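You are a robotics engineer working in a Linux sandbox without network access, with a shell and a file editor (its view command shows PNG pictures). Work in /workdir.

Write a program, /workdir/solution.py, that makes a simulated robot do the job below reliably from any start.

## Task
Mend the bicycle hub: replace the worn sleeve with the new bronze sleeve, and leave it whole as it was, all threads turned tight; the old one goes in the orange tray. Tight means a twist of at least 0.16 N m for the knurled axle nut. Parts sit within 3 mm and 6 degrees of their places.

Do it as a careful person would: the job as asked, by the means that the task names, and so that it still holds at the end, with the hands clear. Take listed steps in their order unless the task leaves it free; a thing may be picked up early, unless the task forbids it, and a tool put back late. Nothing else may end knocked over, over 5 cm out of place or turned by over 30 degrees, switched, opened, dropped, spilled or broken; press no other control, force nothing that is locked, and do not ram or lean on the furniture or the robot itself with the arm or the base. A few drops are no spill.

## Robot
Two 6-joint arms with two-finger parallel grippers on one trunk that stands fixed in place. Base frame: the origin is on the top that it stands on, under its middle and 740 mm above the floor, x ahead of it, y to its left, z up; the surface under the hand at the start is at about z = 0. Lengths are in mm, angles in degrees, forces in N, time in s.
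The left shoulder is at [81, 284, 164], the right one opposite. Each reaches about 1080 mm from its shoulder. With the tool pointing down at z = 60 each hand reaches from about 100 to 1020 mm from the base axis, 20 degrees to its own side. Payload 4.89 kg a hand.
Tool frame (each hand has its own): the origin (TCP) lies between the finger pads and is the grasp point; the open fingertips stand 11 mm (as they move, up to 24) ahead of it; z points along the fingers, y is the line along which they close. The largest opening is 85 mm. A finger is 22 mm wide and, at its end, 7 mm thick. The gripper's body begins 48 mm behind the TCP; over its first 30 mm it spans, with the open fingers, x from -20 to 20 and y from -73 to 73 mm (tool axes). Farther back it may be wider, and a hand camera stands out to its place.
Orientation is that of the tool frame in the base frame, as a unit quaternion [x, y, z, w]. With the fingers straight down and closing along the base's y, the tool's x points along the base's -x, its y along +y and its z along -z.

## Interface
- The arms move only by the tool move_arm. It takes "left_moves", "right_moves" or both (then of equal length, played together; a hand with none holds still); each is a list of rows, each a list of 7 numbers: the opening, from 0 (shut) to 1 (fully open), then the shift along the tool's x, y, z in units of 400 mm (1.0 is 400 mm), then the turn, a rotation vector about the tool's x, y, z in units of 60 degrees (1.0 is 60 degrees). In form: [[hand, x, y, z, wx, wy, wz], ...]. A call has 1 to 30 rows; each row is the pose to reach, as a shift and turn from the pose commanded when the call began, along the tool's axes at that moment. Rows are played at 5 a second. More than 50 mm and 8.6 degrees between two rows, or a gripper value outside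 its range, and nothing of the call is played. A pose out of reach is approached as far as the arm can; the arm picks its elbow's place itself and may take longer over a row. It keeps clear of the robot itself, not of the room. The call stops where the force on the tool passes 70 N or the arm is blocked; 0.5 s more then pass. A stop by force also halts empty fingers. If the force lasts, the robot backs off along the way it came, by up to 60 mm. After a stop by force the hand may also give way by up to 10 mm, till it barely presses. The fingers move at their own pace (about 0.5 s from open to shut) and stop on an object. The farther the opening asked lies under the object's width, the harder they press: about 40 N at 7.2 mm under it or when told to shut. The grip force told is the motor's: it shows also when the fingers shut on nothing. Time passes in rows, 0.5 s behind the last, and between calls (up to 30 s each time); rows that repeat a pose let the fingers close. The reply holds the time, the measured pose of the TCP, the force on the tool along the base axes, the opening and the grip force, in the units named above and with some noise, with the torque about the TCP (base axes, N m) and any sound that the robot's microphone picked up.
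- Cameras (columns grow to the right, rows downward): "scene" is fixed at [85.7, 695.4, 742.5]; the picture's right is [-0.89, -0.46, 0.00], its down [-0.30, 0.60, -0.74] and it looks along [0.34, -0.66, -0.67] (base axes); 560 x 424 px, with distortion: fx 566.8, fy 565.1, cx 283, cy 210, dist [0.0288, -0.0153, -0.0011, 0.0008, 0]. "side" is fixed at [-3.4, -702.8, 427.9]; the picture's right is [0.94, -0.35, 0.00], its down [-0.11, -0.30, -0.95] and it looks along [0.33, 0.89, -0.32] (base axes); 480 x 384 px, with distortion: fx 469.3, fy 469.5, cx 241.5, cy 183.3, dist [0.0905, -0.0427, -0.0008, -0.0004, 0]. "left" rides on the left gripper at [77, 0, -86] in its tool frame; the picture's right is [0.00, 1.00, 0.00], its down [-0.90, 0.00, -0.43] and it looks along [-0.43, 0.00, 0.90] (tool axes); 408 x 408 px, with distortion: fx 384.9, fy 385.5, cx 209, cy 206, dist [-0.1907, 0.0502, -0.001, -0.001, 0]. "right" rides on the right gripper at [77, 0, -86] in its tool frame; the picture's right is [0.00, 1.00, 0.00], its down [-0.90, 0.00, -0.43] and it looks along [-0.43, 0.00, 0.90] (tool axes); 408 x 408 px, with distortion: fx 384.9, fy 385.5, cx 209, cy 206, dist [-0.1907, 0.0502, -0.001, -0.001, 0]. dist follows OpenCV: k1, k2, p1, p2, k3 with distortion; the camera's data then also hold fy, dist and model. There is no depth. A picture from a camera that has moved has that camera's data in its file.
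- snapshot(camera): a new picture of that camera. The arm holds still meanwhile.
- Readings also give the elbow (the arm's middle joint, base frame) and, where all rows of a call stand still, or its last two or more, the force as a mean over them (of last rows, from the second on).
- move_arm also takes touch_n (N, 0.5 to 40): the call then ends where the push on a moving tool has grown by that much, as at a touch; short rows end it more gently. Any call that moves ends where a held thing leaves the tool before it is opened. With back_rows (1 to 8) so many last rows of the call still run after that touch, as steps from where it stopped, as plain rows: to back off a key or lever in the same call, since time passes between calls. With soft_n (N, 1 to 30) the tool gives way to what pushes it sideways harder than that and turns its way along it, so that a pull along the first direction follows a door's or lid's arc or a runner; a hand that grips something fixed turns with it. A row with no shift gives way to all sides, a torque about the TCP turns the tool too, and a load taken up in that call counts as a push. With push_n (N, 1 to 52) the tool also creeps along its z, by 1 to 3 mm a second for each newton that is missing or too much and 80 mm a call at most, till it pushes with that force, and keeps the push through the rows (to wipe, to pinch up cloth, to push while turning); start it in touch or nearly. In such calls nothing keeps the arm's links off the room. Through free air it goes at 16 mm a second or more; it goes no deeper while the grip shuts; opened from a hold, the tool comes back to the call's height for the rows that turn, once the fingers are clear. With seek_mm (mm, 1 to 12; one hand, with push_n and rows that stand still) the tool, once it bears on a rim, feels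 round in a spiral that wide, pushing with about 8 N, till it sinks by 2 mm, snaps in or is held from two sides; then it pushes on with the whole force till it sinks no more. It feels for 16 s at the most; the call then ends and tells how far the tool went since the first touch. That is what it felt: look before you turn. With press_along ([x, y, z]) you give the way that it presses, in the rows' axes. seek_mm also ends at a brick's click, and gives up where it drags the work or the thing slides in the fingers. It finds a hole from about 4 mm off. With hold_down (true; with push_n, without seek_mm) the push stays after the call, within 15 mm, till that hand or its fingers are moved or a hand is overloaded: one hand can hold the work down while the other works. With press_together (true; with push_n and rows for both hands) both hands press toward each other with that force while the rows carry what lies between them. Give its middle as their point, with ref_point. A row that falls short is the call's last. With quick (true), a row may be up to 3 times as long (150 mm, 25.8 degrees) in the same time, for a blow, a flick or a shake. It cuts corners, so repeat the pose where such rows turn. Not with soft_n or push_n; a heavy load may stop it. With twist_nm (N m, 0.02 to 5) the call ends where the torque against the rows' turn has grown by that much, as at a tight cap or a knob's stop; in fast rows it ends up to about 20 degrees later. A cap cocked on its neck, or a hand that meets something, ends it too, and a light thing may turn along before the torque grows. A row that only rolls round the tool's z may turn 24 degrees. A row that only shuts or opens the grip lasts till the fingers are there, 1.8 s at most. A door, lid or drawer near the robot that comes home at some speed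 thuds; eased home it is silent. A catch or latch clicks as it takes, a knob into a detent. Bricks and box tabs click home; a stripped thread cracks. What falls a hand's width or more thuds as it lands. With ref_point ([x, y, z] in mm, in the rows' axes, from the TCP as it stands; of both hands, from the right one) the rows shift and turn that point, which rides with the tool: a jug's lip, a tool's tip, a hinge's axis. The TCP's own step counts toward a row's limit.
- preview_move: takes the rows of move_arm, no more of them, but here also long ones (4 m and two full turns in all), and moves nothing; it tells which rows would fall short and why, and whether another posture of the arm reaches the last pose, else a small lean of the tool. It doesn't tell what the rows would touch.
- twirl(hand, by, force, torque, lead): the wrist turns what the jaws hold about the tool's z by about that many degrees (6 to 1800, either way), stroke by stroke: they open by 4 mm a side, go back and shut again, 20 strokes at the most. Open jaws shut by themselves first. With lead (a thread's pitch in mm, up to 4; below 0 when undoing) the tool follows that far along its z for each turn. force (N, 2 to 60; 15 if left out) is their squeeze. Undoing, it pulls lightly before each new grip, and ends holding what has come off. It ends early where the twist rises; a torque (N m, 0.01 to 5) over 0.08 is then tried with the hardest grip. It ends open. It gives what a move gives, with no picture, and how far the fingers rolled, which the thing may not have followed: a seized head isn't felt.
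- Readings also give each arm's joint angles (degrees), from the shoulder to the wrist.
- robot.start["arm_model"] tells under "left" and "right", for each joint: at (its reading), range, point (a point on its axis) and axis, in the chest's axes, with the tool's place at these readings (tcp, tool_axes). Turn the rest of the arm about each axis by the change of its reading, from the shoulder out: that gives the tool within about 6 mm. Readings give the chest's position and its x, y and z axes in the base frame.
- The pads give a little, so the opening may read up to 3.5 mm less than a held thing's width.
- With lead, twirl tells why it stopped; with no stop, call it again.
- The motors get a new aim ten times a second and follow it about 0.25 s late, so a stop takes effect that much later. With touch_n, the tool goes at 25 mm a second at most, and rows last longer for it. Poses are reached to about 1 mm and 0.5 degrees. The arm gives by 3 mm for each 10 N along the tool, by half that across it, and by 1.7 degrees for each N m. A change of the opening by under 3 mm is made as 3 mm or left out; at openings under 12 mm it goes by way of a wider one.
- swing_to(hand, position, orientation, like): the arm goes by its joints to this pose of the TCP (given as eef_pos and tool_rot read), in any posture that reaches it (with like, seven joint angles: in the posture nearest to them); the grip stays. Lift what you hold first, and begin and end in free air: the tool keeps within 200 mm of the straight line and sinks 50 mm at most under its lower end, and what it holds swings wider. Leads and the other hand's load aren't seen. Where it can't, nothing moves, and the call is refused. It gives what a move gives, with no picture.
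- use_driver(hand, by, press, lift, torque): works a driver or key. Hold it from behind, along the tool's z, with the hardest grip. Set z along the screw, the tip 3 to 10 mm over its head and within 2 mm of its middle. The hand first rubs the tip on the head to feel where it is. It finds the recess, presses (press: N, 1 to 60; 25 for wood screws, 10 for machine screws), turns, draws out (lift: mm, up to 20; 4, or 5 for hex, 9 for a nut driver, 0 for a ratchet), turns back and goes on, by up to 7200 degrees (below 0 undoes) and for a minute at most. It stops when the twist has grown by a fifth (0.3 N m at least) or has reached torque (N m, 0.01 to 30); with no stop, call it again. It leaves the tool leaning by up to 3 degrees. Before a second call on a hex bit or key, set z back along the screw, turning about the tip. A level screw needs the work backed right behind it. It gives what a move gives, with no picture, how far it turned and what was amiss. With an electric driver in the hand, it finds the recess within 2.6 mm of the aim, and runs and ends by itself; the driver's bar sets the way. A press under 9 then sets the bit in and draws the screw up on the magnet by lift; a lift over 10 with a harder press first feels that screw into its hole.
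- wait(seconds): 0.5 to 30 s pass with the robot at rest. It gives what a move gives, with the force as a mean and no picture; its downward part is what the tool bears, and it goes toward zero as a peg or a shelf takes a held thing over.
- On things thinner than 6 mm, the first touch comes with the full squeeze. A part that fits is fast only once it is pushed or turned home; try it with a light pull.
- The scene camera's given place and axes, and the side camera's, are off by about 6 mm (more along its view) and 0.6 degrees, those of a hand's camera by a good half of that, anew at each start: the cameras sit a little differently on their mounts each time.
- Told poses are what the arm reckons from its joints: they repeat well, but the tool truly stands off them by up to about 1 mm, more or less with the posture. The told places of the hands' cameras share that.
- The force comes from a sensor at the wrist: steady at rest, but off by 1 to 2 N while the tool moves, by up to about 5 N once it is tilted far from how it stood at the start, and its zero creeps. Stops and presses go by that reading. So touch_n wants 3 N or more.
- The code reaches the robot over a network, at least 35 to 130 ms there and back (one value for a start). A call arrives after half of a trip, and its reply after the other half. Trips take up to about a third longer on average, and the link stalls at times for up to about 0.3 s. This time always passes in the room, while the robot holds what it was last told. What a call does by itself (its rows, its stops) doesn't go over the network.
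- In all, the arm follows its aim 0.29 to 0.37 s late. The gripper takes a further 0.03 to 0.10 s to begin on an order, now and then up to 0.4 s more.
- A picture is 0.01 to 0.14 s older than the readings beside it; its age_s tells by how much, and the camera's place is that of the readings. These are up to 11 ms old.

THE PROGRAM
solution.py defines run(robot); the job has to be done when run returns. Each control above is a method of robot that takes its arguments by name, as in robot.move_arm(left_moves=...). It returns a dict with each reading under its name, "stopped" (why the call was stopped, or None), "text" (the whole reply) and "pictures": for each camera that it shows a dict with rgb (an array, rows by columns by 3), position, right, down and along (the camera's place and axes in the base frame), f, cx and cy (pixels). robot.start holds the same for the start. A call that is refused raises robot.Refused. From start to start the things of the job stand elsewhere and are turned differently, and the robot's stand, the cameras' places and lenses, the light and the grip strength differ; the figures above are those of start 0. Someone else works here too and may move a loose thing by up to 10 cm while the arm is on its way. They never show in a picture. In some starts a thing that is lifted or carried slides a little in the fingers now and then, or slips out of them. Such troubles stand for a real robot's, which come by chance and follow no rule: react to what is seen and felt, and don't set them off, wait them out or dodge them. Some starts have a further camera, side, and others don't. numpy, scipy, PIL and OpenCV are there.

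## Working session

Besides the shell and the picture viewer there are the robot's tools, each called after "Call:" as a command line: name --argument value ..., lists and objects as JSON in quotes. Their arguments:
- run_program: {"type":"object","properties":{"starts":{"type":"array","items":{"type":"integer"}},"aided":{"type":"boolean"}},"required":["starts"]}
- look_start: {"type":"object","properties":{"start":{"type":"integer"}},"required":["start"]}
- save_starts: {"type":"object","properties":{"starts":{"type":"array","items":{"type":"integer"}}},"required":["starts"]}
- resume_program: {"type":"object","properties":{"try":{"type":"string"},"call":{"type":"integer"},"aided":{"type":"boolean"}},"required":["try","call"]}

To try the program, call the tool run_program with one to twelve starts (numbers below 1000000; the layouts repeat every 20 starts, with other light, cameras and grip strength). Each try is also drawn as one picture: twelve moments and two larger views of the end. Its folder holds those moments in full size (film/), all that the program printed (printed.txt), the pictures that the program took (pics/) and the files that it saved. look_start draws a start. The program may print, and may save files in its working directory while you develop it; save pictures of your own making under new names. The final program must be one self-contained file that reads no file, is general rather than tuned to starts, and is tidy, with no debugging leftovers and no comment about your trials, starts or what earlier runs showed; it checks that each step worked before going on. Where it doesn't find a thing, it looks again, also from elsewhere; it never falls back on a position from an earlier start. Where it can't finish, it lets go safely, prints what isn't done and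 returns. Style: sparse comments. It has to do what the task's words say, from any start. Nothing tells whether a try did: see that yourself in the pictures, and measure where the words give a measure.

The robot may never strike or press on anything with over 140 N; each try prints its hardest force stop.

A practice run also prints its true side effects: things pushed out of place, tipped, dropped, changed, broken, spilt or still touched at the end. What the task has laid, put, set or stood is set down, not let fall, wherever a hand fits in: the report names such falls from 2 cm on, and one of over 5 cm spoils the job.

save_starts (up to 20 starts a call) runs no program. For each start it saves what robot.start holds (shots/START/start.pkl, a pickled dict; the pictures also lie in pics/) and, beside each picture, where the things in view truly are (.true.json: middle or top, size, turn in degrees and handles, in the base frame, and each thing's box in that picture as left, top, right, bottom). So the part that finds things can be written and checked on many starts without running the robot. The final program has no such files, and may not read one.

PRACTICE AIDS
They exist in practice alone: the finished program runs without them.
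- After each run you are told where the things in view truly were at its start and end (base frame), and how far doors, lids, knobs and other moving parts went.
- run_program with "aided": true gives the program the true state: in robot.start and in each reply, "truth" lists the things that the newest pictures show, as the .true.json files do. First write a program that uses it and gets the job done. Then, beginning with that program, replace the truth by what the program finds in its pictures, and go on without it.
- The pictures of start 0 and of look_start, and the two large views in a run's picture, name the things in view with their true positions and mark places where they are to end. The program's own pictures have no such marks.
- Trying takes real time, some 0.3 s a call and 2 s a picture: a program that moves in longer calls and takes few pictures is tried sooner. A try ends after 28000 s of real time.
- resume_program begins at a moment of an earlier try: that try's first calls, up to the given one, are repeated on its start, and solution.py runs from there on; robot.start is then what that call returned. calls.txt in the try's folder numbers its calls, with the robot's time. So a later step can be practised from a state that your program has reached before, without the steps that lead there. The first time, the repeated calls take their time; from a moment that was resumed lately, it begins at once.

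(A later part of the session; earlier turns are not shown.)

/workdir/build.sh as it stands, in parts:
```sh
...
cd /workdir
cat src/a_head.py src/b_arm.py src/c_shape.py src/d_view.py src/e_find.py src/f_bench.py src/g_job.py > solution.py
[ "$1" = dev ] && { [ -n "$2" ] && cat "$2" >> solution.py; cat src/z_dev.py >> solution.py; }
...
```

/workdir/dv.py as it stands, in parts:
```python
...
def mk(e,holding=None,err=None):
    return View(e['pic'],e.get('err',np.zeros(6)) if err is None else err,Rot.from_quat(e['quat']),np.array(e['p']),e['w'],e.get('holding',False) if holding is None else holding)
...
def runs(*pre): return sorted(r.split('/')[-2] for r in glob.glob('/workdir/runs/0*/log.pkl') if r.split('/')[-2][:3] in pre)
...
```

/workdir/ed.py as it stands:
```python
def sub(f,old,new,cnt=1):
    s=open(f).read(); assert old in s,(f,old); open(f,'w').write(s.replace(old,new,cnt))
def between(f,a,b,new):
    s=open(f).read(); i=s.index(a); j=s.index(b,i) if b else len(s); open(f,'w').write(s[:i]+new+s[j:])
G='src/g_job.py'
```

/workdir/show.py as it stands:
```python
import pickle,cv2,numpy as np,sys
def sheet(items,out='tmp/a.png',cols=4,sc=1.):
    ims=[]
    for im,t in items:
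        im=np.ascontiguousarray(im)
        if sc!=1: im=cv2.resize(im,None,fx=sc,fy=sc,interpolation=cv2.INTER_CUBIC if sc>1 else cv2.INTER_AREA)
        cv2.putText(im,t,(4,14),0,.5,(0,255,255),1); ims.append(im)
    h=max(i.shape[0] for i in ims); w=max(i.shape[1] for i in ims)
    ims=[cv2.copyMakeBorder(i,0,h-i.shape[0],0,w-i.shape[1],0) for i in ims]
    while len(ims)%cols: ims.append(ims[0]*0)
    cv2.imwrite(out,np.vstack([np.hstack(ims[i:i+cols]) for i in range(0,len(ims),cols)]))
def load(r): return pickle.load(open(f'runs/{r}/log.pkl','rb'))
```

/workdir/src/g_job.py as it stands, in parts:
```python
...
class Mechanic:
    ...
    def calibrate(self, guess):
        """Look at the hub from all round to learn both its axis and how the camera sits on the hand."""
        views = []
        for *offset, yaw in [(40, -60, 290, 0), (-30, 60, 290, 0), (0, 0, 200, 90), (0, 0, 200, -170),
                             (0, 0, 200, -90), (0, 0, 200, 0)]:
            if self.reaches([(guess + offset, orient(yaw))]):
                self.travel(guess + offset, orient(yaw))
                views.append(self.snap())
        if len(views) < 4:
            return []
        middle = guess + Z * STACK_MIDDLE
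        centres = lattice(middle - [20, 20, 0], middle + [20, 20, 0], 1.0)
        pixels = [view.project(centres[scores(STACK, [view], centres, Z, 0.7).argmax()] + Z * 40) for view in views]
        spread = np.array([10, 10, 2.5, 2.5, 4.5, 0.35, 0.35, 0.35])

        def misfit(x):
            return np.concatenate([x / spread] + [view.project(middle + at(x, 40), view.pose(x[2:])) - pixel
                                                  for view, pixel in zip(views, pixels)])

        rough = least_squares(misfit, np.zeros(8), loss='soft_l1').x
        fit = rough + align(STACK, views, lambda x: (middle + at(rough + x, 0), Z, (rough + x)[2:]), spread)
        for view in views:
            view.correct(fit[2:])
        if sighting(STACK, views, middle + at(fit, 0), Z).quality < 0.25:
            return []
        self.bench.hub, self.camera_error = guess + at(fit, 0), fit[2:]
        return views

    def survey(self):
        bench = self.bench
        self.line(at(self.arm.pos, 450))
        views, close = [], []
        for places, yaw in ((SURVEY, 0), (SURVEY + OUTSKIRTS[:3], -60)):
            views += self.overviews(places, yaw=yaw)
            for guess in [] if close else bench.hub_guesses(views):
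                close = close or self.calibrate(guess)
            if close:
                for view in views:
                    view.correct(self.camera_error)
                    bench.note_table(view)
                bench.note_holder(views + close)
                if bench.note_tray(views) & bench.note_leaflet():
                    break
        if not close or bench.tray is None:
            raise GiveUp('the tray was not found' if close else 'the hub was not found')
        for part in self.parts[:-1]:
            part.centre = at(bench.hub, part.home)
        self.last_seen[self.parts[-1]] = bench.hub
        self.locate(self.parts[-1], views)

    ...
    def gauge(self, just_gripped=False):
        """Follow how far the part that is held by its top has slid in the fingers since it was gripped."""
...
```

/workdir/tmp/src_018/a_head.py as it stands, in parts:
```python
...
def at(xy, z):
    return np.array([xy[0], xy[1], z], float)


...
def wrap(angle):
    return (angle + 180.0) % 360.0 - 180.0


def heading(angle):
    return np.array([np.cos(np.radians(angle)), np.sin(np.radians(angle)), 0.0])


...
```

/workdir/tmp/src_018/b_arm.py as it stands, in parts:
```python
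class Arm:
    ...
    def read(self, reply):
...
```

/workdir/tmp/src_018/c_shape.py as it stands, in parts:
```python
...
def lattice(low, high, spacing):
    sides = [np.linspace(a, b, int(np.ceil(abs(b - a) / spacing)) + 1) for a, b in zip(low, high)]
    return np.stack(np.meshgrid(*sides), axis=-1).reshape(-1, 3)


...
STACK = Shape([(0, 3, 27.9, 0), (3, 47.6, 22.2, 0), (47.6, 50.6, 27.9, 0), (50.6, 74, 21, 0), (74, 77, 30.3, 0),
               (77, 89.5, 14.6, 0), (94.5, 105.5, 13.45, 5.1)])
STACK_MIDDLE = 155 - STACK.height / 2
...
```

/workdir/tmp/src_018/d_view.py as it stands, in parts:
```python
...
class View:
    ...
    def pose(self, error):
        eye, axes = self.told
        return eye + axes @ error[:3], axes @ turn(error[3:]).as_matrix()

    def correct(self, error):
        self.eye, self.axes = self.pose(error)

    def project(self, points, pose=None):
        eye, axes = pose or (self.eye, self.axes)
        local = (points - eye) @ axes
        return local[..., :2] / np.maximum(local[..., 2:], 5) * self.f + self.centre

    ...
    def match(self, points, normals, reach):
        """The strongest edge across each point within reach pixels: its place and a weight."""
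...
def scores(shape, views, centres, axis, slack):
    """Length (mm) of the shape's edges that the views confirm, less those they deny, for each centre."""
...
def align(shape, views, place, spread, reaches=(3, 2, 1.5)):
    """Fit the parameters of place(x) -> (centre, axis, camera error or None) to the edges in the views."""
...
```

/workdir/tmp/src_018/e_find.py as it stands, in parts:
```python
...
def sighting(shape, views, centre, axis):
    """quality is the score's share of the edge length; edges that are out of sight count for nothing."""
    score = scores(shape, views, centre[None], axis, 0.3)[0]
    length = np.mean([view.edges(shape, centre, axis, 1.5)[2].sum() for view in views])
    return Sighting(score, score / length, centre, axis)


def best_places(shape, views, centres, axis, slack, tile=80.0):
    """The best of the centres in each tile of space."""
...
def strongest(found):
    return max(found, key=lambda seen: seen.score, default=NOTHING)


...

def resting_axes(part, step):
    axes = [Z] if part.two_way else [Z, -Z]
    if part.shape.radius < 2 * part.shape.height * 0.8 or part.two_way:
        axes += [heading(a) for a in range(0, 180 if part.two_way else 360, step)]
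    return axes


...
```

View /workdir/tmp/a.png

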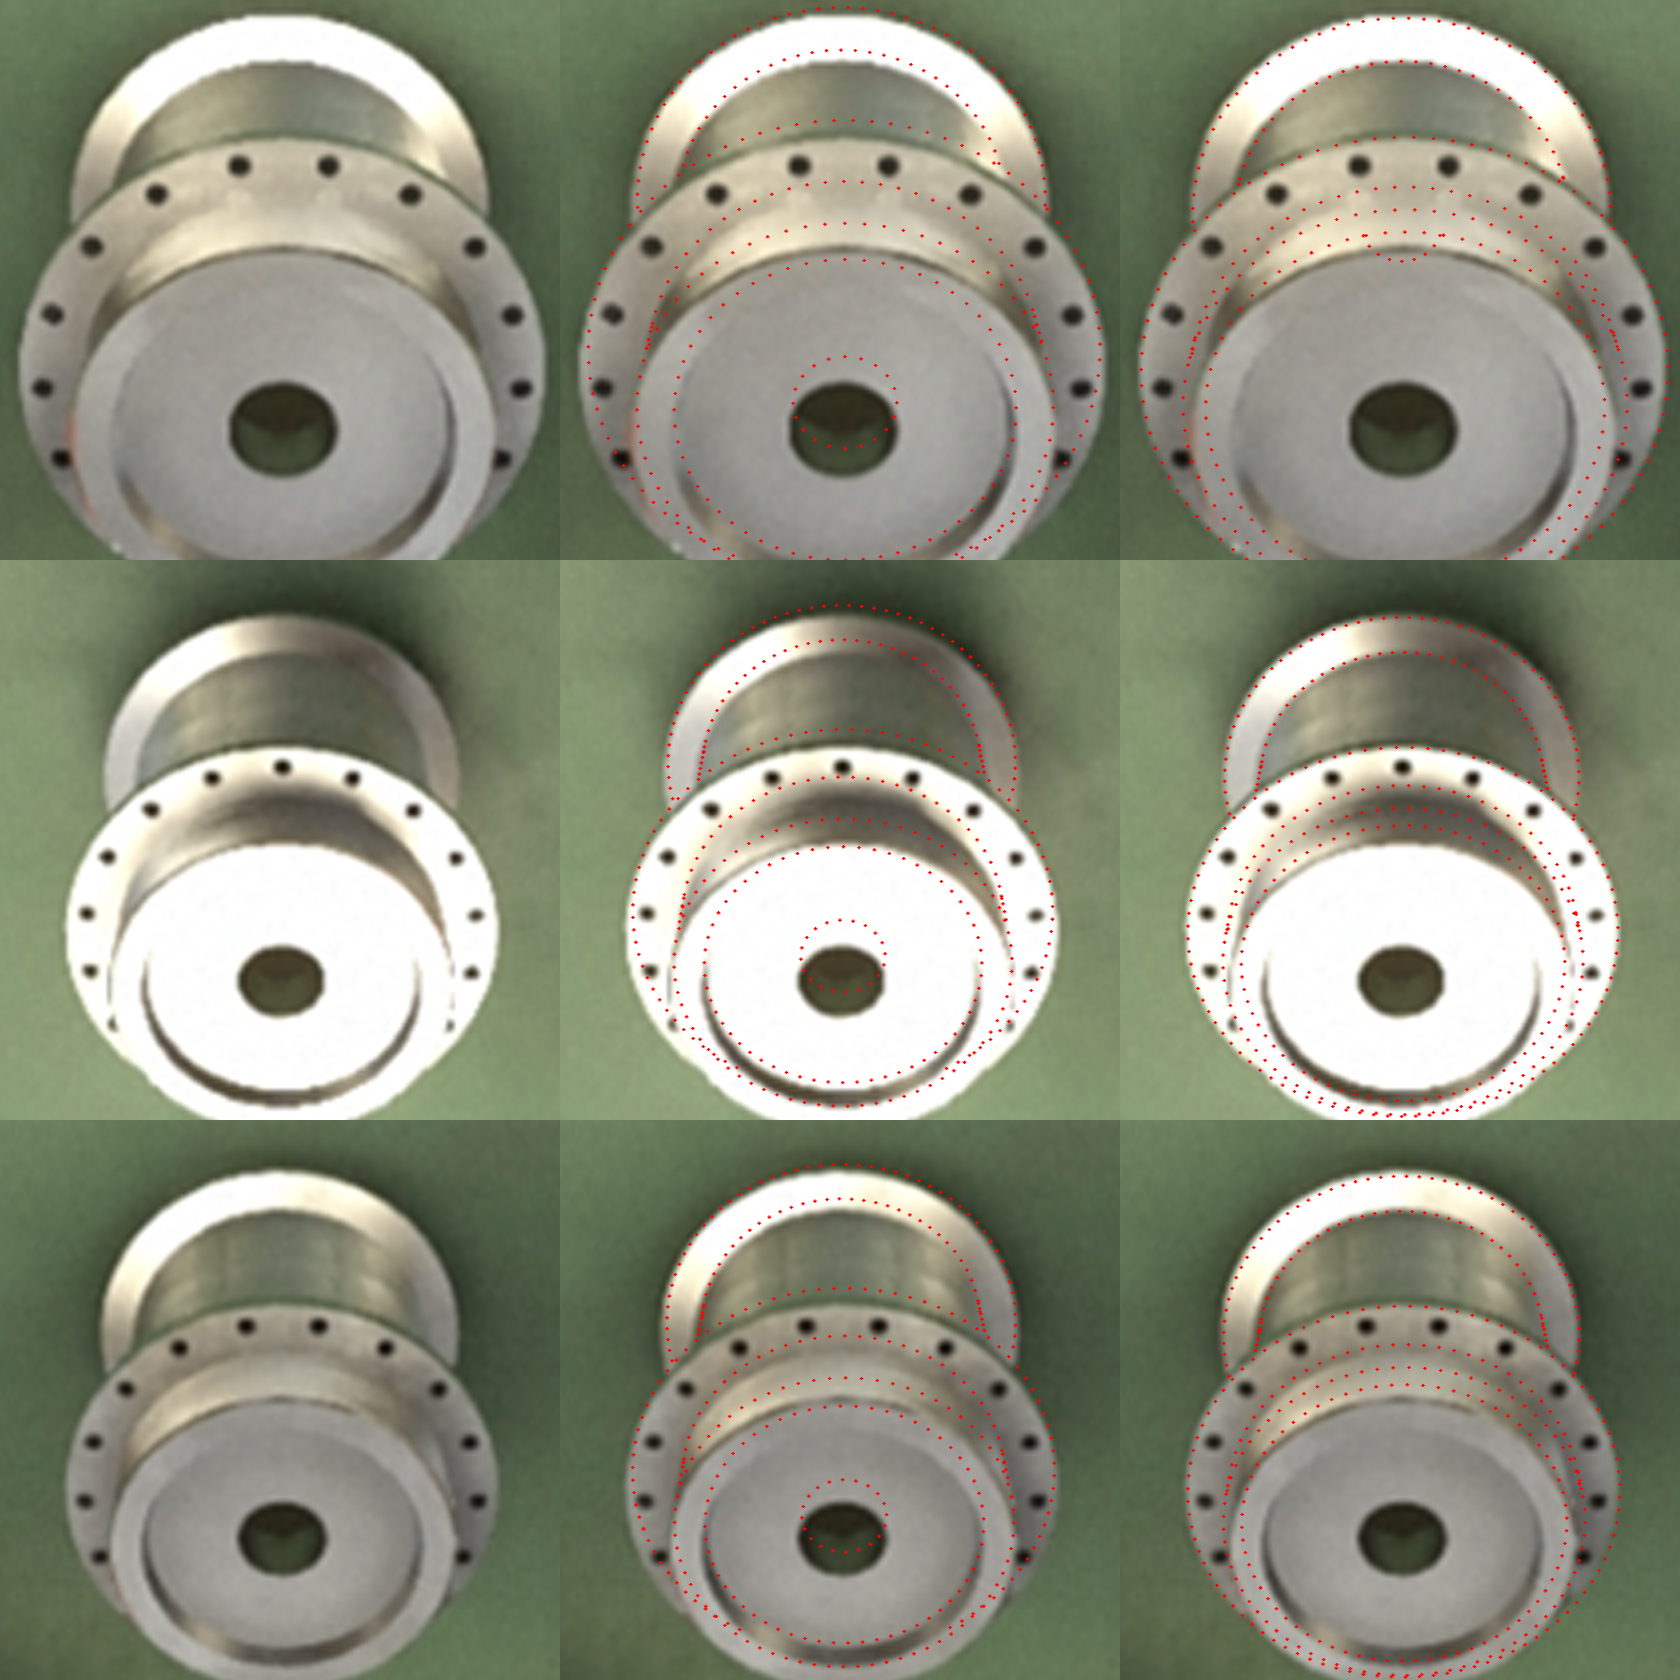

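```bash
cd /workdir; export OMP_NUM_THREADS=1 OPENBLAS_NUM_THREADS=1; cat > tmp/q4.py <<'E'
exec(open('dv.py').read())
import re
np.set_printoptions(precision=2)
for r in runs('016','017','019'):
    B=pickle.load(open(f'runs/{r}/bench.pkl','rb')); t=open(f'runs/{r}/log.txt').read()
    q=re.findall(r'S\((\d+) q(\S+) .*\n *< calibrate',t)
    tru=[x for x in B['start'] if x['name'] in('hub shell','sprocket')][0]['centre']
    g=[float(x.split()[2]) for x in re.findall(r'> gauge.*\n.*\n.*\n *S\(\d+ q\S+ \[([^\]]*)\]',t)[:4]]
    print(r,q,B['err'],'hub',B['hub'][:2]-tru[:2],g)
E
python tmp/q4.py; grep -n -B2 -A32 "> calibrate" runs/019_start62/log.txt | cut -c1-150 | head -60
```

```text
016_start20 [('396', '0.55')] [ 0.59  0.9   7.06  0.07 -0.02  0.02] hub [-0.59  0.19] [147.4, 8.0, 130.0, 113.8]
016_start21 [('416', '0.57')] [ -1.78  -0.31 -10.03  -0.5    0.14   0.41] hub [ 0.36 -0.24] [147.6, 130.4, 114.6, 76.7]
016_start22 [('417', '0.58')] [ 3.28 -0.91 -1.17 -0.23  0.08 -0.09] hub [ 0.35 -0.02] [147.3, 129.4, 113.5, 76.3]
016_start24 [('402', '0.56')] [ 3.67 -0.79  4.93 -0.22 -0.   -0.44] hub [-0.37 -0.16] [147.0, 129.8, 113.6, 113.5]
016_start26 [('412', '0.57')] [-0.41  0.66  3.07 -0.01  0.24  0.1 ] hub [-0.39  0.47] [147.8, 130.2, 113.7, 76.6]
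016_start27 [('418', '0.58')] [ 1.29  0.29  0.55 -0.36  0.4   0.03] hub [-0.36  0.26] [147.5, 130.1, 113.9, 76.5]
016_start28 [('405', '0.56')] [ 1.69  0.72 -5.15 -0.14  0.17  0.11] hub [0.01 0.31] [146.7, 8.0, 129.6, 113.8]
016_start29 [('408', '0.56')] [ 1.62 -2.72 -1.8  -0.11  0.35 -0.02] hub [ 0.23 -0.32] [147.3, 132.3, 12.6, 114.4]
016_start30 [('399', '0.55')] [ 0.76  1.8   0.38 -0.56  0.16 -0.09] hub [ 0.66 -0.13] [146.8, 155.9, 129.1, 113.4]
016_start31 [('416', '0.57')] [-0.59  0.55 -1.12 -0.29  0.2   0.55] hub [-0.32 -0.56] [147.6, 129.8, 113.9, 7.1]
016_start33 [('401', '0.55')] [-1.7  -1.35  0.99 -0.24  0.05  0.39] hub [0.96 0.72] [147.5, 130.1, 114.1, 76.4]
016_start34 [('426', '0.59')] [ 0.13 -1.3  -7.59 -0.33  0.08  0.04] hub [-0.38 -0.36] [147.1, 130.2, 114.0, 76.2]
017_start32 [('397', '0.55')] [-1.54 -0.79  1.9  -0.38 -0.09 -0.12] hub [0.3 0.6] [147.1, 7.7, 130.2, 113.5]
017_start35 [('412', '0.57')] [ 0.61  0.21 -1.83 -0.06  0.36  0.09] hub [ 0.35 -0.41] [147.5, 129.6, 114.0, 76.5]
017_start36 [('404', '0.56')] [ 2.7  -1.34 -0.98 -0.19  0.31 -0.11] hub [0.18 0.24] [147.2, 129.5, 113.7, 7.2]
017_start37 [('405', '0.56')] [-2.27  0.55  3.45  0.03  0.01  0.39] hub [-0.09 -0.22] [147.0, 129.4, 113.4, 76.6]
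017_start38 [('399', '0.55')] [-3.46  1.53  2.5  -0.45  0.26 -0.22] hub [-0.53  1.39] [147.6, 129.7, 113.9, 7.1]
017_start39 [('406', '0.56')] [-1.13  0.94 -5.92 -0.27  0.07 -0.19] hub [ 0.1  -0.42] [147.0, 129.5, 113.4, 76.2]
017_start46 [('390', '0.54')] [ 2.1  -0.19 -5.5  -0.38  0.12 -0.38] hub [-0.21  0.06] [147.3, 129.2, 13.5, 113.8]
017_start47 [('402', '0.56')] [-1.58  1.24 -4.64 -0.07 -0.03  0.09] hub [0.13 0.01] [146.8, 129.7, 13.1, 114.5]
017_start48 [('407', '0.56')] [-2.    5.28 -0.28 -0.33  0.12 -0.06] hub [-0.56 -0.21] [147.2, 155.9, 129.6, 130.0]
017_start49 [('402', '0.55')] [-3.57  0.23  2.2  -0.52  0.51  0.16] hub [ 0.1  -0.42] [147.0, 129.7, 12.3, 112.4]
017_start53 [('410', '0.56')] [-2.8  -0.22  2.69  0.03  0.8   0.33] hub [0.39 0.16] [147.6, 129.5, 113.6, 76.5]
017_start54 [('406', '0.56')] [-5.21 -0.67  1.18 -0.22  0.05  0.28] hub [0.13 0.87] [147.0, 128.8, 113.2, 75.9]
019_start108 [('415', '0.57')] [-2.83  3.28  1.46 -0.45 -0.11  0.11] hub [0.19 0.48] [147.0, 129.2, 113.2, 75.9]
019_start52 [('419', '0.58')] [-1.87  0.25  2.5  -0.37 -0.2   0.19] hub [-0.16  0.05] [147.4, 129.9, 113.8, 76.4]
019_start53 [('405', '0.56')] [-2.38 -0.4   2.7  -0.01  0.66  0.36] hub [ 0.42 -0.01] [147.7, 129.8, 114.1, 7.0]
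019_start55 [('407', '0.56')] [-1.24 -1.34  0.05 -0.29  0.12 -0.05] hub [-0.01 -0.22] [147.0, 130.0, 113.8, 6.8]
019_start56 [('416', '0.57')] [-2.78 -0.42 -5.48 -0.63  0.36  0.  ] hub [0.33 0.07] [146.8, 155.8, 130.0, 113.5]
019_start57 [('423', '0.58')] [ 2.14 -0.84  2.61 -0.48  0.22  0.06] hub [-0.05 -0.34] [147.0, 128.8, 113.5, 76.2]
019_start58 [('382', '0.53')] [ 4.37 -1.49  2.35 -0.36  0.24  0.06] hub [ 0.14 -0.4 ] [147.4, 131.5, 114.1, 76.6]
019_start59 [('387', '0.53')] [-1.09  5.65  2.07 -0.19  0.1   0.1 ] hub [-0.93 -0.71] [147.5, 130.5, 114.1, 7.2]
019_start60 [('271', '0.38')] [-1.7   5.65  8.65  0.51 -0.03 -0.17] hub [-0.05  0.55] [148.5, 9.1, 131.0, 115.1]
019_start61 [('394', '0.54')] [-0.51  0.47  4.12 -0.25 -0.11  0.14] hub [-0.71 -0.02] [147.6]
019_start62 [('209', '0.29')] [-0.97 -1.42  4.51  0.36  0.07  0.17] hub [-0.53 -1.23] [144.9, 132.9, 117.4, 80.7]
019_start63 [('403', '0.56')] [ 2.29  1.73 -3.8  -0.35 -0.2   0.07] hub [ 0.3  -0.43] [147.5, 7.4, 129.9, 113.8]
21-  #21 PIC 3
22- < look = view cpu 0.1 
23: > calibrate [[303.6  41.7   0. ]]
24-  #24 t32 l n14  p[343.2 -18.3 319.9] R(0 [-0.  0.  0.]) q6 42 w85.3 F[-0.2 -0.4  0.3] T0.0  
25-  #25 t34 l n2  p[343.4 -18.5 290. ] R(0 [ 0.  0. -0.]) q6 42 w85.3 F[0.3 0.3 0.6] T0.01  
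26-  #26 PIC 4
27-  #29 t36 l n7  p[273.5 102.2 289.5] R(0 [-0.  0.  0.]) q6 36 w85.3 F[ 0.4 -0.7  0.2] T0.02  
28-  #30 PIC 5
29-  #33 t39 l n11  p[303.   41.8 289.6] R(90 [-0. -0.  0.]) q6 130 w85.3 F[-0.5  0.4  0.7] T0.0  
30-  #34 t41 l n4  p[303.3  41.7 209.9] R(90 [ 0. -0.  0.]) q6 130 w85.3 F[0.6 0.  0.9] T0.0  
31-  #35 t42 l n1 {'touch_n': 10} p[303.3  42.4 199.8] R(90 [ 0. -0.  0.]) q6 130 w85.3 F[ 0.6 -0.2  0.7] T0.0  
32-  #36 PIC 6
33-  #37 preview short 8 left hand would fall short: row 7, 8 (row 7: joint 6 at its end (1 is at the shoulder); short by 20.0 mm and 86.0 degrees; an
34-  #40 t47 l n20  p[302.9  42.2 199.4] R(-74 [-0. -0.  0.]) q6 -34 w85.3 F[ 0.4 -0.1  0.6] T0.01  
35-  #41 t48 l n2  p[302.9  42.2 199.3] R(-90 [-0. -0.  0.]) q6 -50 w85.3 F[0.3 0.1 0.7] T0.01  
36-  #42 PIC 7
37-  #45 t51 l n11  p[303.7  41.6 199.7] R(0 [ 0. -0.  0.]) q6 40 w85.3 F[ 0.3  0.1 -0.1] T0.0  
38-  #46 PIC 8
39-  S(209 q0.29 [299.5  45.8 102.2] [0.0, 0.0, 1.0])
40- < calibrate = [view, view, view, view, view] cpu 2.9 
41- > locate [<bronze sleeve None [0.0, 0.0, 1.0]>, [view, view, view, view]]
42-  > candidates [<bronze sleeve None [0.0, 0.0, 1.0]>, view, False]
43-  < candidates = [[  1.3 337.6  15. ]] cpu 0.0 
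44-  > inspect [<bronze sleeve None [0.0, 0.0, 1.0]>, [  1.3 337.6  15. ], False]
45-   > look [[  1.3 337.6  15. ], 208.20, 0, -95, parts]
46-    #47 preview short 6 left hand would fall short: row 5, 6 (row 5: the arm would meet the robot's body; short by 14.0 mm and 4.0 degrees; another
47-    #48 preview short 6 left hand would fall short: row 5, 6 (row 5: the arm would meet the robot's body; short by 38.0 mm and 8.0 degrees; no clea
48-    > withdraw []
49-     #50 t58 l n8  p[302.8  42.1 359.2] R(-0 [ 0. -0.  0.]) q6 40 w85.3 F[ 0.5  0.3 -0.2] T-0.03  
50-     #51 t61 l n9  p[279.6 260.3 399.4] R(-0 [-0. -0.  0.]) q6 6 w85.3 F[-0.1  0.   0.4] T0.01  
51-    < withdraw = None cpu 0.0 
52-    #52 t66 l n20  p[  8.4 239.7 319.8] R(-113 [  5. -26.   0.]) q6 -14 w85.3 F[0.4 0.8 0.9] T-0.05  
53-    #53 t68 l n10  p[-53.6 328.9 319.6] R(-170 [  7. -39.   0.]) q6 -34 w85.3 F[0.2 0.4 0.6] T-0.05  
54-    #54 t70 l n6  p[-53.  328.4 209.6] R(-170 [  7. -39.   0.]) q6 -34 w85.3 F[0.2 1.3 1.2] T-0.09  
55-    #55 t75 l n11 {'touch_n': 10} p[-53.3 328.6 100.7] R(-170 [  7. -39.   0.]) q6 -34 w85.3 F[-0.1  0.7  1.6] T-0.08  
```

```bash
cd /workdir; export OMP_NUM_THREADS=1 OPENBLAS_NUM_THREADS=1; cat > tmp/cal.py <<'E'
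exec(open('dv.py').read())
import re
np.set_printoptions(precision=2)
def case(r):
    L=load(r); t=open(f'runs/{r}/log.txt').read()
    g=np.array(re.search(r'> calibrate \[\[([^\]]*)\]',t)[1].split(),float)
    E=[e for e in L if e['tag']=='survey/calibrate'][:6]
    B=pickle.load(open(f'runs/{r}/bench.pkl','rb'))
    return g,[mk(e,err=np.zeros(6)) for e in E],B
spread = np.array([10, 10, 2.5, 2.5, 4.5, 0.35, 0.35, 0.35])
if __name__=='__main__':
  for r in ('019_start62','019_start60','019_start63'):
    g,views,B=case(r); middle=g+Z*STACK_MIDDLE
    centres = lattice(middle - [20, 20, 0], middle + [20, 20, 0], 1.0)
    print(r,g)
    for dz in range(-12,17,4):
        S=[scores(STACK,[v],centres+Z*dz,Z,0.7) for v in views]
        print(dz,round(sum(s.max() for s in S)),[(round(s.max()),(centres[s.argmax()]-middle)[:2].astype(int).tolist()) for s in S])
E
python tmp/cal.py
```

```text
019_start62 [303.6  41.7   0. ]
-12 1420 [(305, [-2, 7]), (338, [1, 2]), (271, [-7, 10]), (254, [-5, -1]), (252, [0, 5])]
-8 1485 [(325, [-3, 7]), (347, [0, 2]), (282, [-6, 9]), (264, [-4, 0]), (267, [0, 4])]
-4 1498 [(329, [-3, 6]), (355, [-1, 3]), (288, [-6, 7]), (264, [-3, 2]), (262, [-2, 4])]
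0 1598 [(337, [-3, 5]), (401, [-1, 3]), (274, [-5, 7]), (282, [-3, 2]), (304, [-2, 5])]
4 1762 [(412, [-3, 6]), (485, [-2, 4]), (279, [-6, 6]), (289, [-3, 3]), (297, [-3, 5])]
8 2303 [(479, [-3, 5]), (520, [-4, 5]), (430, [-5, 6]), (425, [-3, 3]), (449, [-3, 5])]
12 2410 [(472, [-4, 4]), (536, [-5, 5]), (481, [-5, 4]), (459, [-3, 5]), (461, [-5, 5])]
16 1999 [(453, [-4, 3]), (510, [-7, 6]), (351, [-5, 2]), (321, [-3, 6]), (364, [-6, 5])]
019_start60 [244.1 151.3   0. ]
-12 1349 [(273, [0, 0]), (301, [3, -4]), (270, [4, -9]), (246, [8, -1]), (260, [3, -2])]
-8 1367 [(277, [0, 0]), (296, [3, -4]), (273, [3, -9]), (249, [8, 0]), (271, [1, -3])]
-4 1438 [(314, [0, 0]), (347, [2, -4]), (260, [3, -9]), (248, [7, 1]), (270, [1, -3])]
0 1615 [(383, [0, 0]), (418, [1, -3]), (273, [3, -9]), (258, [7, 2]), (282, [0, -3])]
4 1982 [(433, [0, -1]), (494, [0, -2]), (356, [4, -9]), (336, [7, 1]), (365, [0, -3])]
8 2362 [(450, [0, -2]), (514, [-1, -1]), (464, [4, -11]), (447, [7, 3]), (487, [-1, -3])]
12 2085 [(440, [-1, -3]), (488, [-2, 0]), (360, [4, -12]), (400, [7, 5]), (397, [-3, -2])]
16 1652 [(374, [-1, -4]), (448, [-4, 1]), (271, [3, -13]), (265, [7, 6]), (294, [-4, -2])]
019_start63 [297.6  97.    0. ]
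-12 1679 [(384, [3, -1]), (459, [4, -3]), (269, [4, -1]), (266, [0, -2]), (300, [3, -2])]
-8 2099 [(438, [2, -1]), (509, [3, -2]), (340, [4, 0]), (415, [1, -1]), (398, [3, -2])]
-4 2393 [(441, [1, -2]), (543, [1, -1]), (442, [4, -2]), (483, [1, 1]), (483, [1, -2])]
0 2170 [(452, [1, -3]), (504, [-1, -1]), (395, [4, -3]), (375, [1, 2]), (444, [0, -2])]
4 1773 [(402, [0, -4]), (483, [-2, 1]), (302, [4, -4]), (266, [1, 3]), (319, [-1, -2])]
8 1521 [(338, [0, -5]), (414, [-3, 1]), (254, [5, -9]), (248, [2, 9]), (268, [-7, -1])]
12 1385 [(305, [-3, -8]), (366, [-4, 2]), (238, [3, -12]), (218, [2, 12]), (258, [-10, -1])]
16 1330 [(312, [-2, -10]), (329, [-10, 5]), (235, [2, -14]), (194, [3, 14]), (261, [-12, -1])]
```

```bash
cd /workdir; export OMP_NUM_THREADS=1 OPENBLAS_NUM_THREADS=1; python - <<'E'
exec(open('ed.py').read())
between(G,"        if len(views) < 4:\n            return []","    def survey(self):",
'''        if len(views) < 4:
            return []
        hub, error = fit_hub(views, guess)
        for view in views:
            view.correct(error)
        if sighting(STACK, views, hub + Z * STACK_MIDDLE, Z).quality < 0.4:
            return []
        self.bench.hub, self.camera_error = hub, error
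        return views

''')
sub('src/e_find.py',"def resting_axes(part, step):",
'''def fit_hub(views, guess):
    """The foot of the hub's axis and the camera's mounting error that together explain the views."""
    middle, ends = guess + Z * STACK_MIDDLE, np.outer([-50, 50], Z)
    places = lattice(middle - [22, 22, 0], middle + [22, 22, 0], 1.0)
    found = max(([strongest(best_places(STACK, [view], places + Z * lift, Z, 0.7)) for view in views]
                 for lift in range(-21, 22, 3)), key=lambda level: sum(seen.score for seen in level))
    pixels = [view.project(seen.centre + ends) for view, seen in zip(views, found)]
    spread = np.array([10, 10, 3, 3, 6, 0.35, 0.35, 0.35])

    def misfit(x):
        misses = [view.project(middle + at(x, 0) + ends, view.pose(x[2:])) for view in views] - np.array(pixels)
        return np.append(x / spread, misses)

    rough = least_squares(misfit, np.zeros(8), loss='soft_l1').x
    fit = rough + align(STACK, views, lambda x: (middle + at(rough + x, 0), Z, (rough + x)[2:]), spread)
    return guess + at(fit, 0), fit[2:]


def resting_axes(part, step):''')
E
cat > tmp/cal2.py <<'E'
__name__='x'
exec(open('tmp/cal.py').read())
rng=np.random.default_rng(int(sys.argv[1]))
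for r in runs('016','017','019')[int(sys.argv[1])::2]:
    out=[]
    for trial in range(2):
        g,views,B=case(r); tru=[x for x in B['start'] if x['name'] in('hub shell','sprocket')][0]['centre']
        if trial:
            want=np.array([rng.choice([-8,8]),rng.choice([-8,8]),rng.choice([-15,15]),*rng.normal(0,.4,3)])
            for v in views: v.told=v.pose(err-want); v.correct(np.zeros(6))
        t0=time.time(); hub,err=fit_hub(views,g)
        for v in views: v.correct(err)
        q=sighting(STACK,views,hub+Z*STACK_MIDDLE,Z).quality
        out.append(f"q{q:.2f} {hub[:2]-tru[:2]}"+(f" d{np.round(err-B['err'],1)} {time.time()-t0:.0f}s" if not trial else ''))
    print(r,*out,flush=True)
E
(timeout 500 python -u tmp/cal2.py 0 > tmp/d0.txt 2>&1 &); timeout 500 python -u tmp/cal2.py 1 > tmp/d1.txt 2>&1; sleep 15; sort tmp/d0.txt tmp/d1.txt | sed 's/  */ /g'
```

```text
016_start20 q0.55 [-0.6 0.18] d[ 0.1 -0.1 0. -0. -0. 0. ] 7s q0.55 [-0.55 0.17]
016_start21 q0.57 [ 0.35 -0.25] d[-0. 0.2 0.2 0.1 -0. 0. ] 7s q0.57 [ 0.34 -0.24]
016_start22 q0.58 [ 0.35 -0.01] d[-0. -0. -0. -0. 0. -0.] 5s q0.58 [ 0.35 -0.01]
016_start24 q0.55 [-0.36 -0.15] d[-0.1 -0.1 -0.2 -0. 0. -0. ] 7s q0.55 [-0.36 -0.16]
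016_start26 q0.57 [-0.39 0.48] d[ 0.1 0.1 0.2 0. -0. 0. ] 7s q0.57 [-0.4 0.48]
016_start27 q0.58 [-0.36 0.26] d[-0. -0. -0. -0. 0. 0.] 8s q0.58 [-0.38 0.25]
016_start28 q0.56 [0.01 0.29] d[ 0. 0. 0. 0. -0. 0.] 9s q0.56 [0.01 0.29]
016_start29 q0.56 [ 0.23 -0.32] d[ 0. 0. 0. 0. -0. -0.] 7s q0.57 [ 0.21 -0.34]
016_start30 q0.55 [ 0.67 -0.12] d[-0. -0. -0. -0. 0. -0.] 8s q0.55 [ 0.67 -0.12]
016_start31 q0.57 [-0.32 -0.57] d[ 0. 0. 0. 0. -0. -0.] 8s q0.57 [-0.3 -0.52]
016_start33 q0.55 [0.97 0.73] d[ 0. 0.1 0.1 0. -0. 0. ] 7s q0.55 [0.96 0.72]
016_start34 q0.59 [-0.39 -0.35] d[ 0. 0. 0. 0. -0. -0.] 7s q0.59 [-0.38 -0.35]
017_start32 q0.55 [0.29 0.6 ] d[-0. -0. -0. -0. 0. -0.] 8s q0.55 [0.3 0.6]
017_start35 q0.57 [ 0.36 -0.42] d[ 0. -0. 0. -0. -0. 0.] 8s q0.57 [ 0.36 -0.42]
017_start36 q0.56 [0.18 0.24] d[-0. -0. -0.1 -0. 0. -0. ] 7s q0.56 [0.2 0.24]
017_start37 q0.56 [-0.08 -0.21] d[-0. -0.1 -0.1 -0. 0. 0. ] 7s q0.56 [-0.07 -0.21]
017_start38 q0.55 [-0.52 1.39] d[-0.1 0. 0. 0. 0. 0. ] 9s q0.55 [-0.51 1.39]
017_start39 q0.56 [ 0.09 -0.4 ] d[ 0. 0.1 0.1 0. -0. 0. ] 11s q0.56 [ 0.08 -0.42]
017_start46 q0.54 [-0.2 0.05] d[ 0. 0. 0.1 0. -0. 0. ] 9s q0.54 [-0.18 0.06]
017_start47 q0.56 [0.12 0.01] d[ 0. 0.1 0.1 0. -0. 0. ] 7s q0.56 [0.12 0.01]
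017_start48 q0.56 [-0.56 -0.2 ] d[-0.1 -0. -0.1 -0. 0. 0. ] 7s q0.56 [-0.56 -0.2 ]
017_start49 q0.55 [ 0.1 -0.44] d[-0.1 -0. -0. -0. 0. -0. ] 8s q0.55 [ 0.12 -0.44]
017_start53 q0.56 [0.39 0.16] d[-0. -0. -0. -0. 0. -0.] 8s q0.56 [0.4 0.16]
017_start54 q0.56 [0.12 0.85] d[-0. 0. 0. 0. -0. -0.] 7s q0.56 [0.12 0.85]
019_start108 q0.57 [0.19 0.48] d[ 0. -0. 0. -0. -0. 0.] 8s q0.57 [0.2 0.48]
019_start52 q0.58 [-0.17 0.04] d[ 0. -0. 0. -0. -0. 0.] 9s q0.58 [-0.15 0.05]
019_start53 q0.56 [0.41 0. ] d[ 0. -0.1 -0.1 -0. -0. -0. ] 7s q0.56 [ 0.41 -0. ]
019_start55 q0.56 [ 0.01 -0.21] d[0. 0. 0. 0. 0. 0.] 7s q0.56 [-0. -0.22]
019_start56 q0.57 [0.34 0.08] d[ 0. 0. 0. 0. -0. 0.] 7s q0.57 [0.33 0.08]
019_start57 q0.58 [-0.03 -0.34] d[-0. -0.1 -0. -0. 0. 0. ] 6s q0.59 [-0.04 -0.35]
019_start58 q0.52 [ 0.14 -0.41] d[ 0. 0. 0. 0. -0. 0.] 6s q0.52 [ 0.15 -0.4 ]
019_start59 q0.53 [-0.93 -0.71] d[-0. -0. 0. -0. 0. -0.] 6s q0.53 [-0.93 -0.74]
019_start60 q0.54 [-0.05 0.38] d[ 1.1 -3.2 1.3 -0.6 -0.3 0.2] 7s q0.54 [-0.05 0.37]
019_start61 q0.54 [-0.75 -0.03] d[-0. -0. 0.1 0. 0. 0. ] 7s q0.54 [-0.74 -0.05]
019_start62 q0.57 [-0.57 -1.03] d[-0.5 -4. 4.2 -0.6 0.2 -0.3] 7s q0.57 [-0.57 -1.04]
019_start63 q0.56 [ 0.3 -0.43] d[ 0. 0. -0. -0. -0. 0.] 7s q0.56 [ 0.31 -0.43]
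```

```bash
cd /workdir; cat > tmp/slips.py <<'E'
import glob,re
for f in sorted(glob.glob('runs/01[3-9]*/log.txt')):
    T=open(f).read().splitlines()
    for i,l in enumerate(T):
        if re.match(r'the .* (slipped out|is no longer)',l):
            mv=[j for j in range(i) if re.match(r' *#\d+ t\d+ l',T[j])][-2:]
            inj=any(x.startswith('DROP') for x in T[mv[0]:i])
            P=[re.search(r'p\[([^\]]*)\]',T[j])[1].split() for j in mv]
            nm=l[4:l.index(' slipped')] if 'slipped' in l else 'axle nut'
            nxt=next((x for x in T[i:] if 'truth '+nm in x),'')
            m=re.search(r'\[([^\]]*)\] tilt (\d+)',nxt)
            if not inj or (m and float(m[1].split(',')[2])<-50) or not m: print('INJ ' if inj else 'real',f[5:-8],nm,[[round(float(v)) for v in p] for p in P],'->',m and (m[1],m[2]))
E
python tmp/slips.py
```

```text
real 013_start0 hub shell [[250, 146, 248], [97, -182, 248]] -> ('-34.0, -245.0, 28.0', '90')
real 013_start10 sprocket [[431, 166, 33], [431, 166, 114]] -> ('432.0, 165.0, 10.0', '0')
real 013_start4 bronze sleeve [[154, 102, 49], [154, 103, 186]] -> ('159.0, 75.0, 17.0', '90')
real 013_start4 bronze sleeve [[162, 64, 89], [118, 139, 89]] -> ('133.0, 181.0, 17.0', '90')
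real 013_start4 bearing [[382, 91, 29], [381, 91, 100]] -> ('381.0, 90.0, 6.0', '0')
real 013_start4 bearing [[382, 90, 29], [381, 91, 105]] -> ('381.0, 93.0, 6.0', '0')
real 015_start19 worn sleeve [[251, 147, 104], [250, 147, 218]] -> ('250.0, 147.0, 72.0', '1')
real 015_start19 bronze sleeve [[176, 28, 49], [176, 29, 168]] -> ('169.0, 19.0, 18.0', '0')
real 016_start20 axle nut [[250, 147, 197], [298, 10, 197]] -> ('286.0, 52.0, 8.0', '0')
real 016_start20 sprocket [[113, 139, 200], [113, 139, 182]] -> ('103.0, 102.0, 10.0', '0')
INJ  016_start28 hub shell [[249, 98, 248], [150, 126, 248]] -> ('-134.0, 165.0, -706.0', '180')
real 016_start29 axle nut [[347, 329, 191], [347, 329, 171]] -> ('346.0, 328.0, 8.0', '0')
real 016_start29 sprocket [[281, 260, 447], [282, 260, 447]] -> ('281.0, 261.0, 10.0', '0')
real 016_start29 bearing [[202, 97, 135], [201, 97, 195]] -> ('199.0, 98.0, 113.0', '0')
INJ  016_start29 hub shell [[459, 344, 356], [225, 104, 358]] -> ('711.0, 1649.0, -712.0', '90')
real 016_start30 axle nut [[431, 103, 192], [324, 54, 192]] -> ('362.0, 83.0, 8.0', '0')
INJ  016_start31 hub shell [[396, -20, 246], [285, 105, 246]] -> None
real 017_start35 bronze sleeve [[165, 170, 49], [165, 170, 129]] -> ('77.0, 4.0, 17.0', '90')
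real 017_start35 sprocket [[338, 282, 113], [312, 223, 138]] -> ('329.0, 262.0, 10.0', '0')
real 017_start47 sprocket [[377, 229, 114], [344, 107, 114]] -> ('347.0, 114.0, 10.0', '0')
real 017_start47 hub shell [[199, 147, 123], [200, 146, 236]] -> ('199.0, 148.0, 76.0', '0')
real 017_start49 hub shell [[409, 316, 80], [409, 316, 179]] -> ('420.0, 281.0, 28.0', '90')
real 019_start52 hub shell [[200, 96, 123], [200, 97, 245]] -> ('199.0, 97.0, 76.0', '0')
real 019_start55 axle nut [[361, 203, 106], [310, 171, 173]] -> ('313.0, 108.0, 8.0', '0')
real 019_start57 worn sleeve [[315, 286, 50], [315, 286, 130]] -> ('282.0, 304.0, 17.0', '90')
INJ  019_start59 hub shell [[248, 146, 244], [335, 17, 160]] -> None
INJ  019_start59 bronze sleeve [[289, 220, 165], [298, 255, 130]] -> None
INJ  019_start61 axle nut [[249, 147, 190], [312, 179, 120]] -> ('210.0, 927.0, -726.0', '90')
```

```bash
cd /workdir; export OMP_NUM_THREADS=1 OPENBLAS_NUM_THREADS=1; cat > tmp/margins.py <<'E'
exec(open('dv.py').read())
import re,collections
Q=collections.defaultdict(list)
for r in runs(*sys.argv[1:]):
    B=pickle.load(open(f'runs/{r}/bench.pkl','rb')); L=load(r); T=open(f'runs/{r}/log.txt').read()
    n=sum(e['tag']=='survey/look' for e in L); ni=sum(e['tag'].startswith('survey/locate') for e in L)
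    t=[x for x in B['start'] or [] if x['name']=='hub leaflet']
    s=''
    if t and B['leaflet']:
        c,y,h=B['leaflet']; d=np.array(t[0]['centre'])-c; s=f"leaflet d{d@heading(y):.0f} side{d@heading(y+90):.0f} yaw{wrap(t[0]['yaw']+90-y):.0f} half{h[1]:.0f}"
    tw=[float(x) for x in re.findall(r' T(-?[\d.]+)',T[T.rfind('> tighten'):T.rfind('< tighten')])]
    print(r,'survey',n,'locate',ni,s,'cal',re.findall(r'q(\S+) .*\n *< calibrate',T),'twist',tw and max(tw),'seek',T.count('seek_mm'),'confirmNone',T.count('< confirm = None'),'threadtries',len(re.findall("twist_nm': 0.15",T)))
    for m in re.finditer(r'> (confirm|is_seated) \[<([a-z ]+) \[[^\]]*\] \[([^\]]*)\]>\]\n((?:.*\n)*?) *< \1 = (\S+)',T):
        S=[(float(a),float(b)) for a,b in re.findall(r'S\((-?\d+) q(\S+) ',m[4])]
        if m[3]=='0.0, 0.0, 1.0' and S and m[5] not in('None','False'):
            Q[m[1],m[2]].append((S[0][1],r))
            if len(S)>1: Q['flip',m[2]].append((round(S[0][0]/max(S[1][0],1),2),r))
        elif m[5] in('None','False'): print('    ',m[1],m[2],m[3],S,re.findall(r'truth .*',m[4]))
for k in sorted(Q): print(k,len(Q[k]),[(a,b[9:]) for a,b in sorted(Q[k])[:4]],'median',np.median([a for a,b in Q[k]]))
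E
python tmp/margins.py 017 019 | cut -c1-200 | grep -v "^     confirm hub shell 0.0, 0.0, -\?1.0 .*199.0, -73"
```

```text
017_start32 survey 4 locate 2 leaflet d3 side-34 yaw0 half249 cal ['0.55'] twist 0.55 seek 0 confirmNone 0 threadtries 2
017_start35 survey 4 locate 2 leaflet d-0 side-25 yaw0 half242 cal ['0.57'] twist 0.39 seek 1 confirmNone 0 threadtries 2
017_start36 survey 4 locate 2 leaflet d0 side8 yaw0 half233 cal ['0.56'] twist 0.52 seek 1 confirmNone 0 threadtries 2
017_start37 survey 4 locate 2 leaflet d-1 side18 yaw0 half238 cal ['0.56'] twist 0.5 seek 0 confirmNone 1 threadtries 2
     confirm axle nut 0.0, 0.0, 1.0 [(-35.0, -0.19), (-44.0, -0.15)] ['truth axle nut [424.0, 85.0, 8.0] tilt 0 [0.0, 15.0]']
017_start38 survey 4 locate 2 leaflet d2 side18 yaw-1 half243 cal ['0.55'] twist 0.52 seek 1 confirmNone 0 threadtries 2
017_start39 survey 4 locate 2 leaflet d1 side27 yaw0 half253 cal ['0.56'] twist 0.37 seek 0 confirmNone 0 threadtries 2
017_start46 survey 4 locate 2 leaflet d1 side2 yaw0 half225 cal ['0.54'] twist 0.44 seek 0 confirmNone 0 threadtries 2
017_start47 survey 4 locate 2 leaflet d-1 side-26 yaw0 half248 cal ['0.56'] twist 0.46 seek 0 confirmNone 0 threadtries 2
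017_start48 survey 4 locate 2 leaflet d2 side-2 yaw-1 half221 cal ['0.56'] twist 0.37 seek 0 confirmNone 0 threadtries 2
017_start49 survey 4 locate 2 leaflet d3 side16 yaw0 half238 cal ['0.55'] twist 0.54 seek 1 confirmNone 1 threadtries 2
     confirm hub shell 0.0, 0.0, 1.0 [(-77.0, -0.11), (-71.0, -0.09)] ['truth hub shell [409.0, 317.0, 34.0] tilt 0 [0.0, 68.0]']
017_start53 survey 4 locate 2 leaflet d2 side-24 yaw0 half245 cal ['0.56'] twist [] seek 0 confirmNone 1 threadtries 0
     confirm sprocket 0.0, 0.0, 1.0 [(26.0, 0.07), (35.0, 0.09)] ['truth sprocket [309.0, 145.0, 10.0] tilt 0 [0.0, 20.0]']
017_start54 survey 4 locate 2 leaflet d-1 side-4 yaw-1 half221 cal ['0.56'] twist 0.43 seek 1 confirmNone 0 threadtries 2
019_start108 survey 11 locate 2 leaflet d-334 side-248 yaw0 half249 cal ['0.57'] twist 0.39 seek 0 confirmNone 1 threadtries 2
     confirm hub shell 0.0, 0.0, 1.0 [(-49.0, -0.07), (36.0, 0.05)] ['truth hub shell [373.0, 249.0, 34.0] tilt 0 [0.0, 68.0]']
019_start52 survey 4 locate 2 leaflet d-1 side-34 yaw0 half254 cal ['0.58'] twist 0.37 seek 0 confirmNone 0 threadtries 2
019_start53 survey 4 locate 2 leaflet d2 side-32 yaw0 half253 cal ['0.56'] twist 0.52 seek 0 confirmNone 2 threadtries 2
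     confirm bearing 0.0, 0.0, 1.0 [(32.0, 0.09)] ['truth bearing [247.0, -108.0, 6.0] tilt 0 [0.0, 12.0]']
     confirm axle nut 0.0, 0.0, 1.0 [(17.0, 0.1), (29.0, 0.1)] ['truth axle nut [268.0, 24.0, 8.0] tilt 0 [0.0, 15.0]']
019_start55 survey 4 locate 2 leaflet d-0 side-25 yaw0 half242 cal ['0.56'] twist 0.46 seek 0 confirmNone 0 threadtries 2
019_start56 survey 4 locate 2 leaflet d0 side8 yaw0 half233 cal ['0.57'] twist 0.41 seek 0 confirmNone 1 threadtries 2
     confirm worn sleeve -0.24, 0.97, 0.0 [(21.0, 0.06)] []
019_start57 survey 4 locate 2 leaflet d1 side22 yaw0 half243 cal ['0.58'] twist 0.45 seek 1 confirmNone 0 threadtries 2
019_start58 survey 4 locate 2 leaflet d-0 side22 yaw0 half241 cal ['0.53'] twist 0.43 seek 0 confirmNone 0 threadtries 2
019_start59 survey 4 locate 4 leaflet d3 side24 yaw0 half251 cal ['0.53'] twist [] seek 0 confirmNone 0 threadtries 0
019_start60 survey 4 locate 2 leaflet d5 side28 yaw0 half255 cal ['0.38'] twist 0.46 seek 2 confirmNone 0 threadtries 2
019_start61 survey 10 locate 4 leaflet d-299 side422 yaw8 half335 cal ['0.54'] twist [] seek 0 confirmNone 0 threadtries 0
019_start62 survey 4 locate 4 leaflet d2 side-13 yaw0 half235 cal ['0.29'] twist [] seek 0 confirmNone 10 threadtries 0
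019_start63 survey 4 locate 4 leaflet d-1 side7 yaw-1 half229 cal ['0.56'] twist 0.58 seek 1 confirmNone 0 threadtries 2
('confirm', 'axle nut') 52 [(0.76, '32'), (0.76, '60'), (0.78, '32'), (0.78, '46')] median 0.88
('confirm', 'bearing') 61 [(0.61, '62'), (0.7, '60'), (0.73, '37'), (0.73, '38')] median 0.89
('confirm', 'bronze sleeve') 31 [(0.7, '32'), (0.72, '38'), (0.76, '32'), (0.78, '52')] median 0.82
('confirm', 'hub shell') 62 [(0.53, '62'), (0.71, '60'), (0.76, '38'), (0.77, '53')] median 0.82
('confirm', 'sprocket') 54 [(0.42, '62'), (0.48, '32'), (0.49, '60'), (0.5, '37')] median 0.55
('confirm', 'worn sleeve') 34 [(0.56, '32'), (0.56, '38'), (0.59, '35'), (0.59, '39')] median 0.63
('flip', 'axle nut') 26 [(1.23, '52'), (1.25, '38'), (1.28, '46'), (1.3, '53')] median 1.62
('flip', 'hub shell') 31 [(1.27, '60'), (1.33, '46'), (1.35, '38'), (1.38, '60')] median 1.47
('flip', 'sprocket') 30 [(1.3, '35'), (1.33, '53'), (1.34, '54'), (1.35, '56')] median 1.4649999999999999
```

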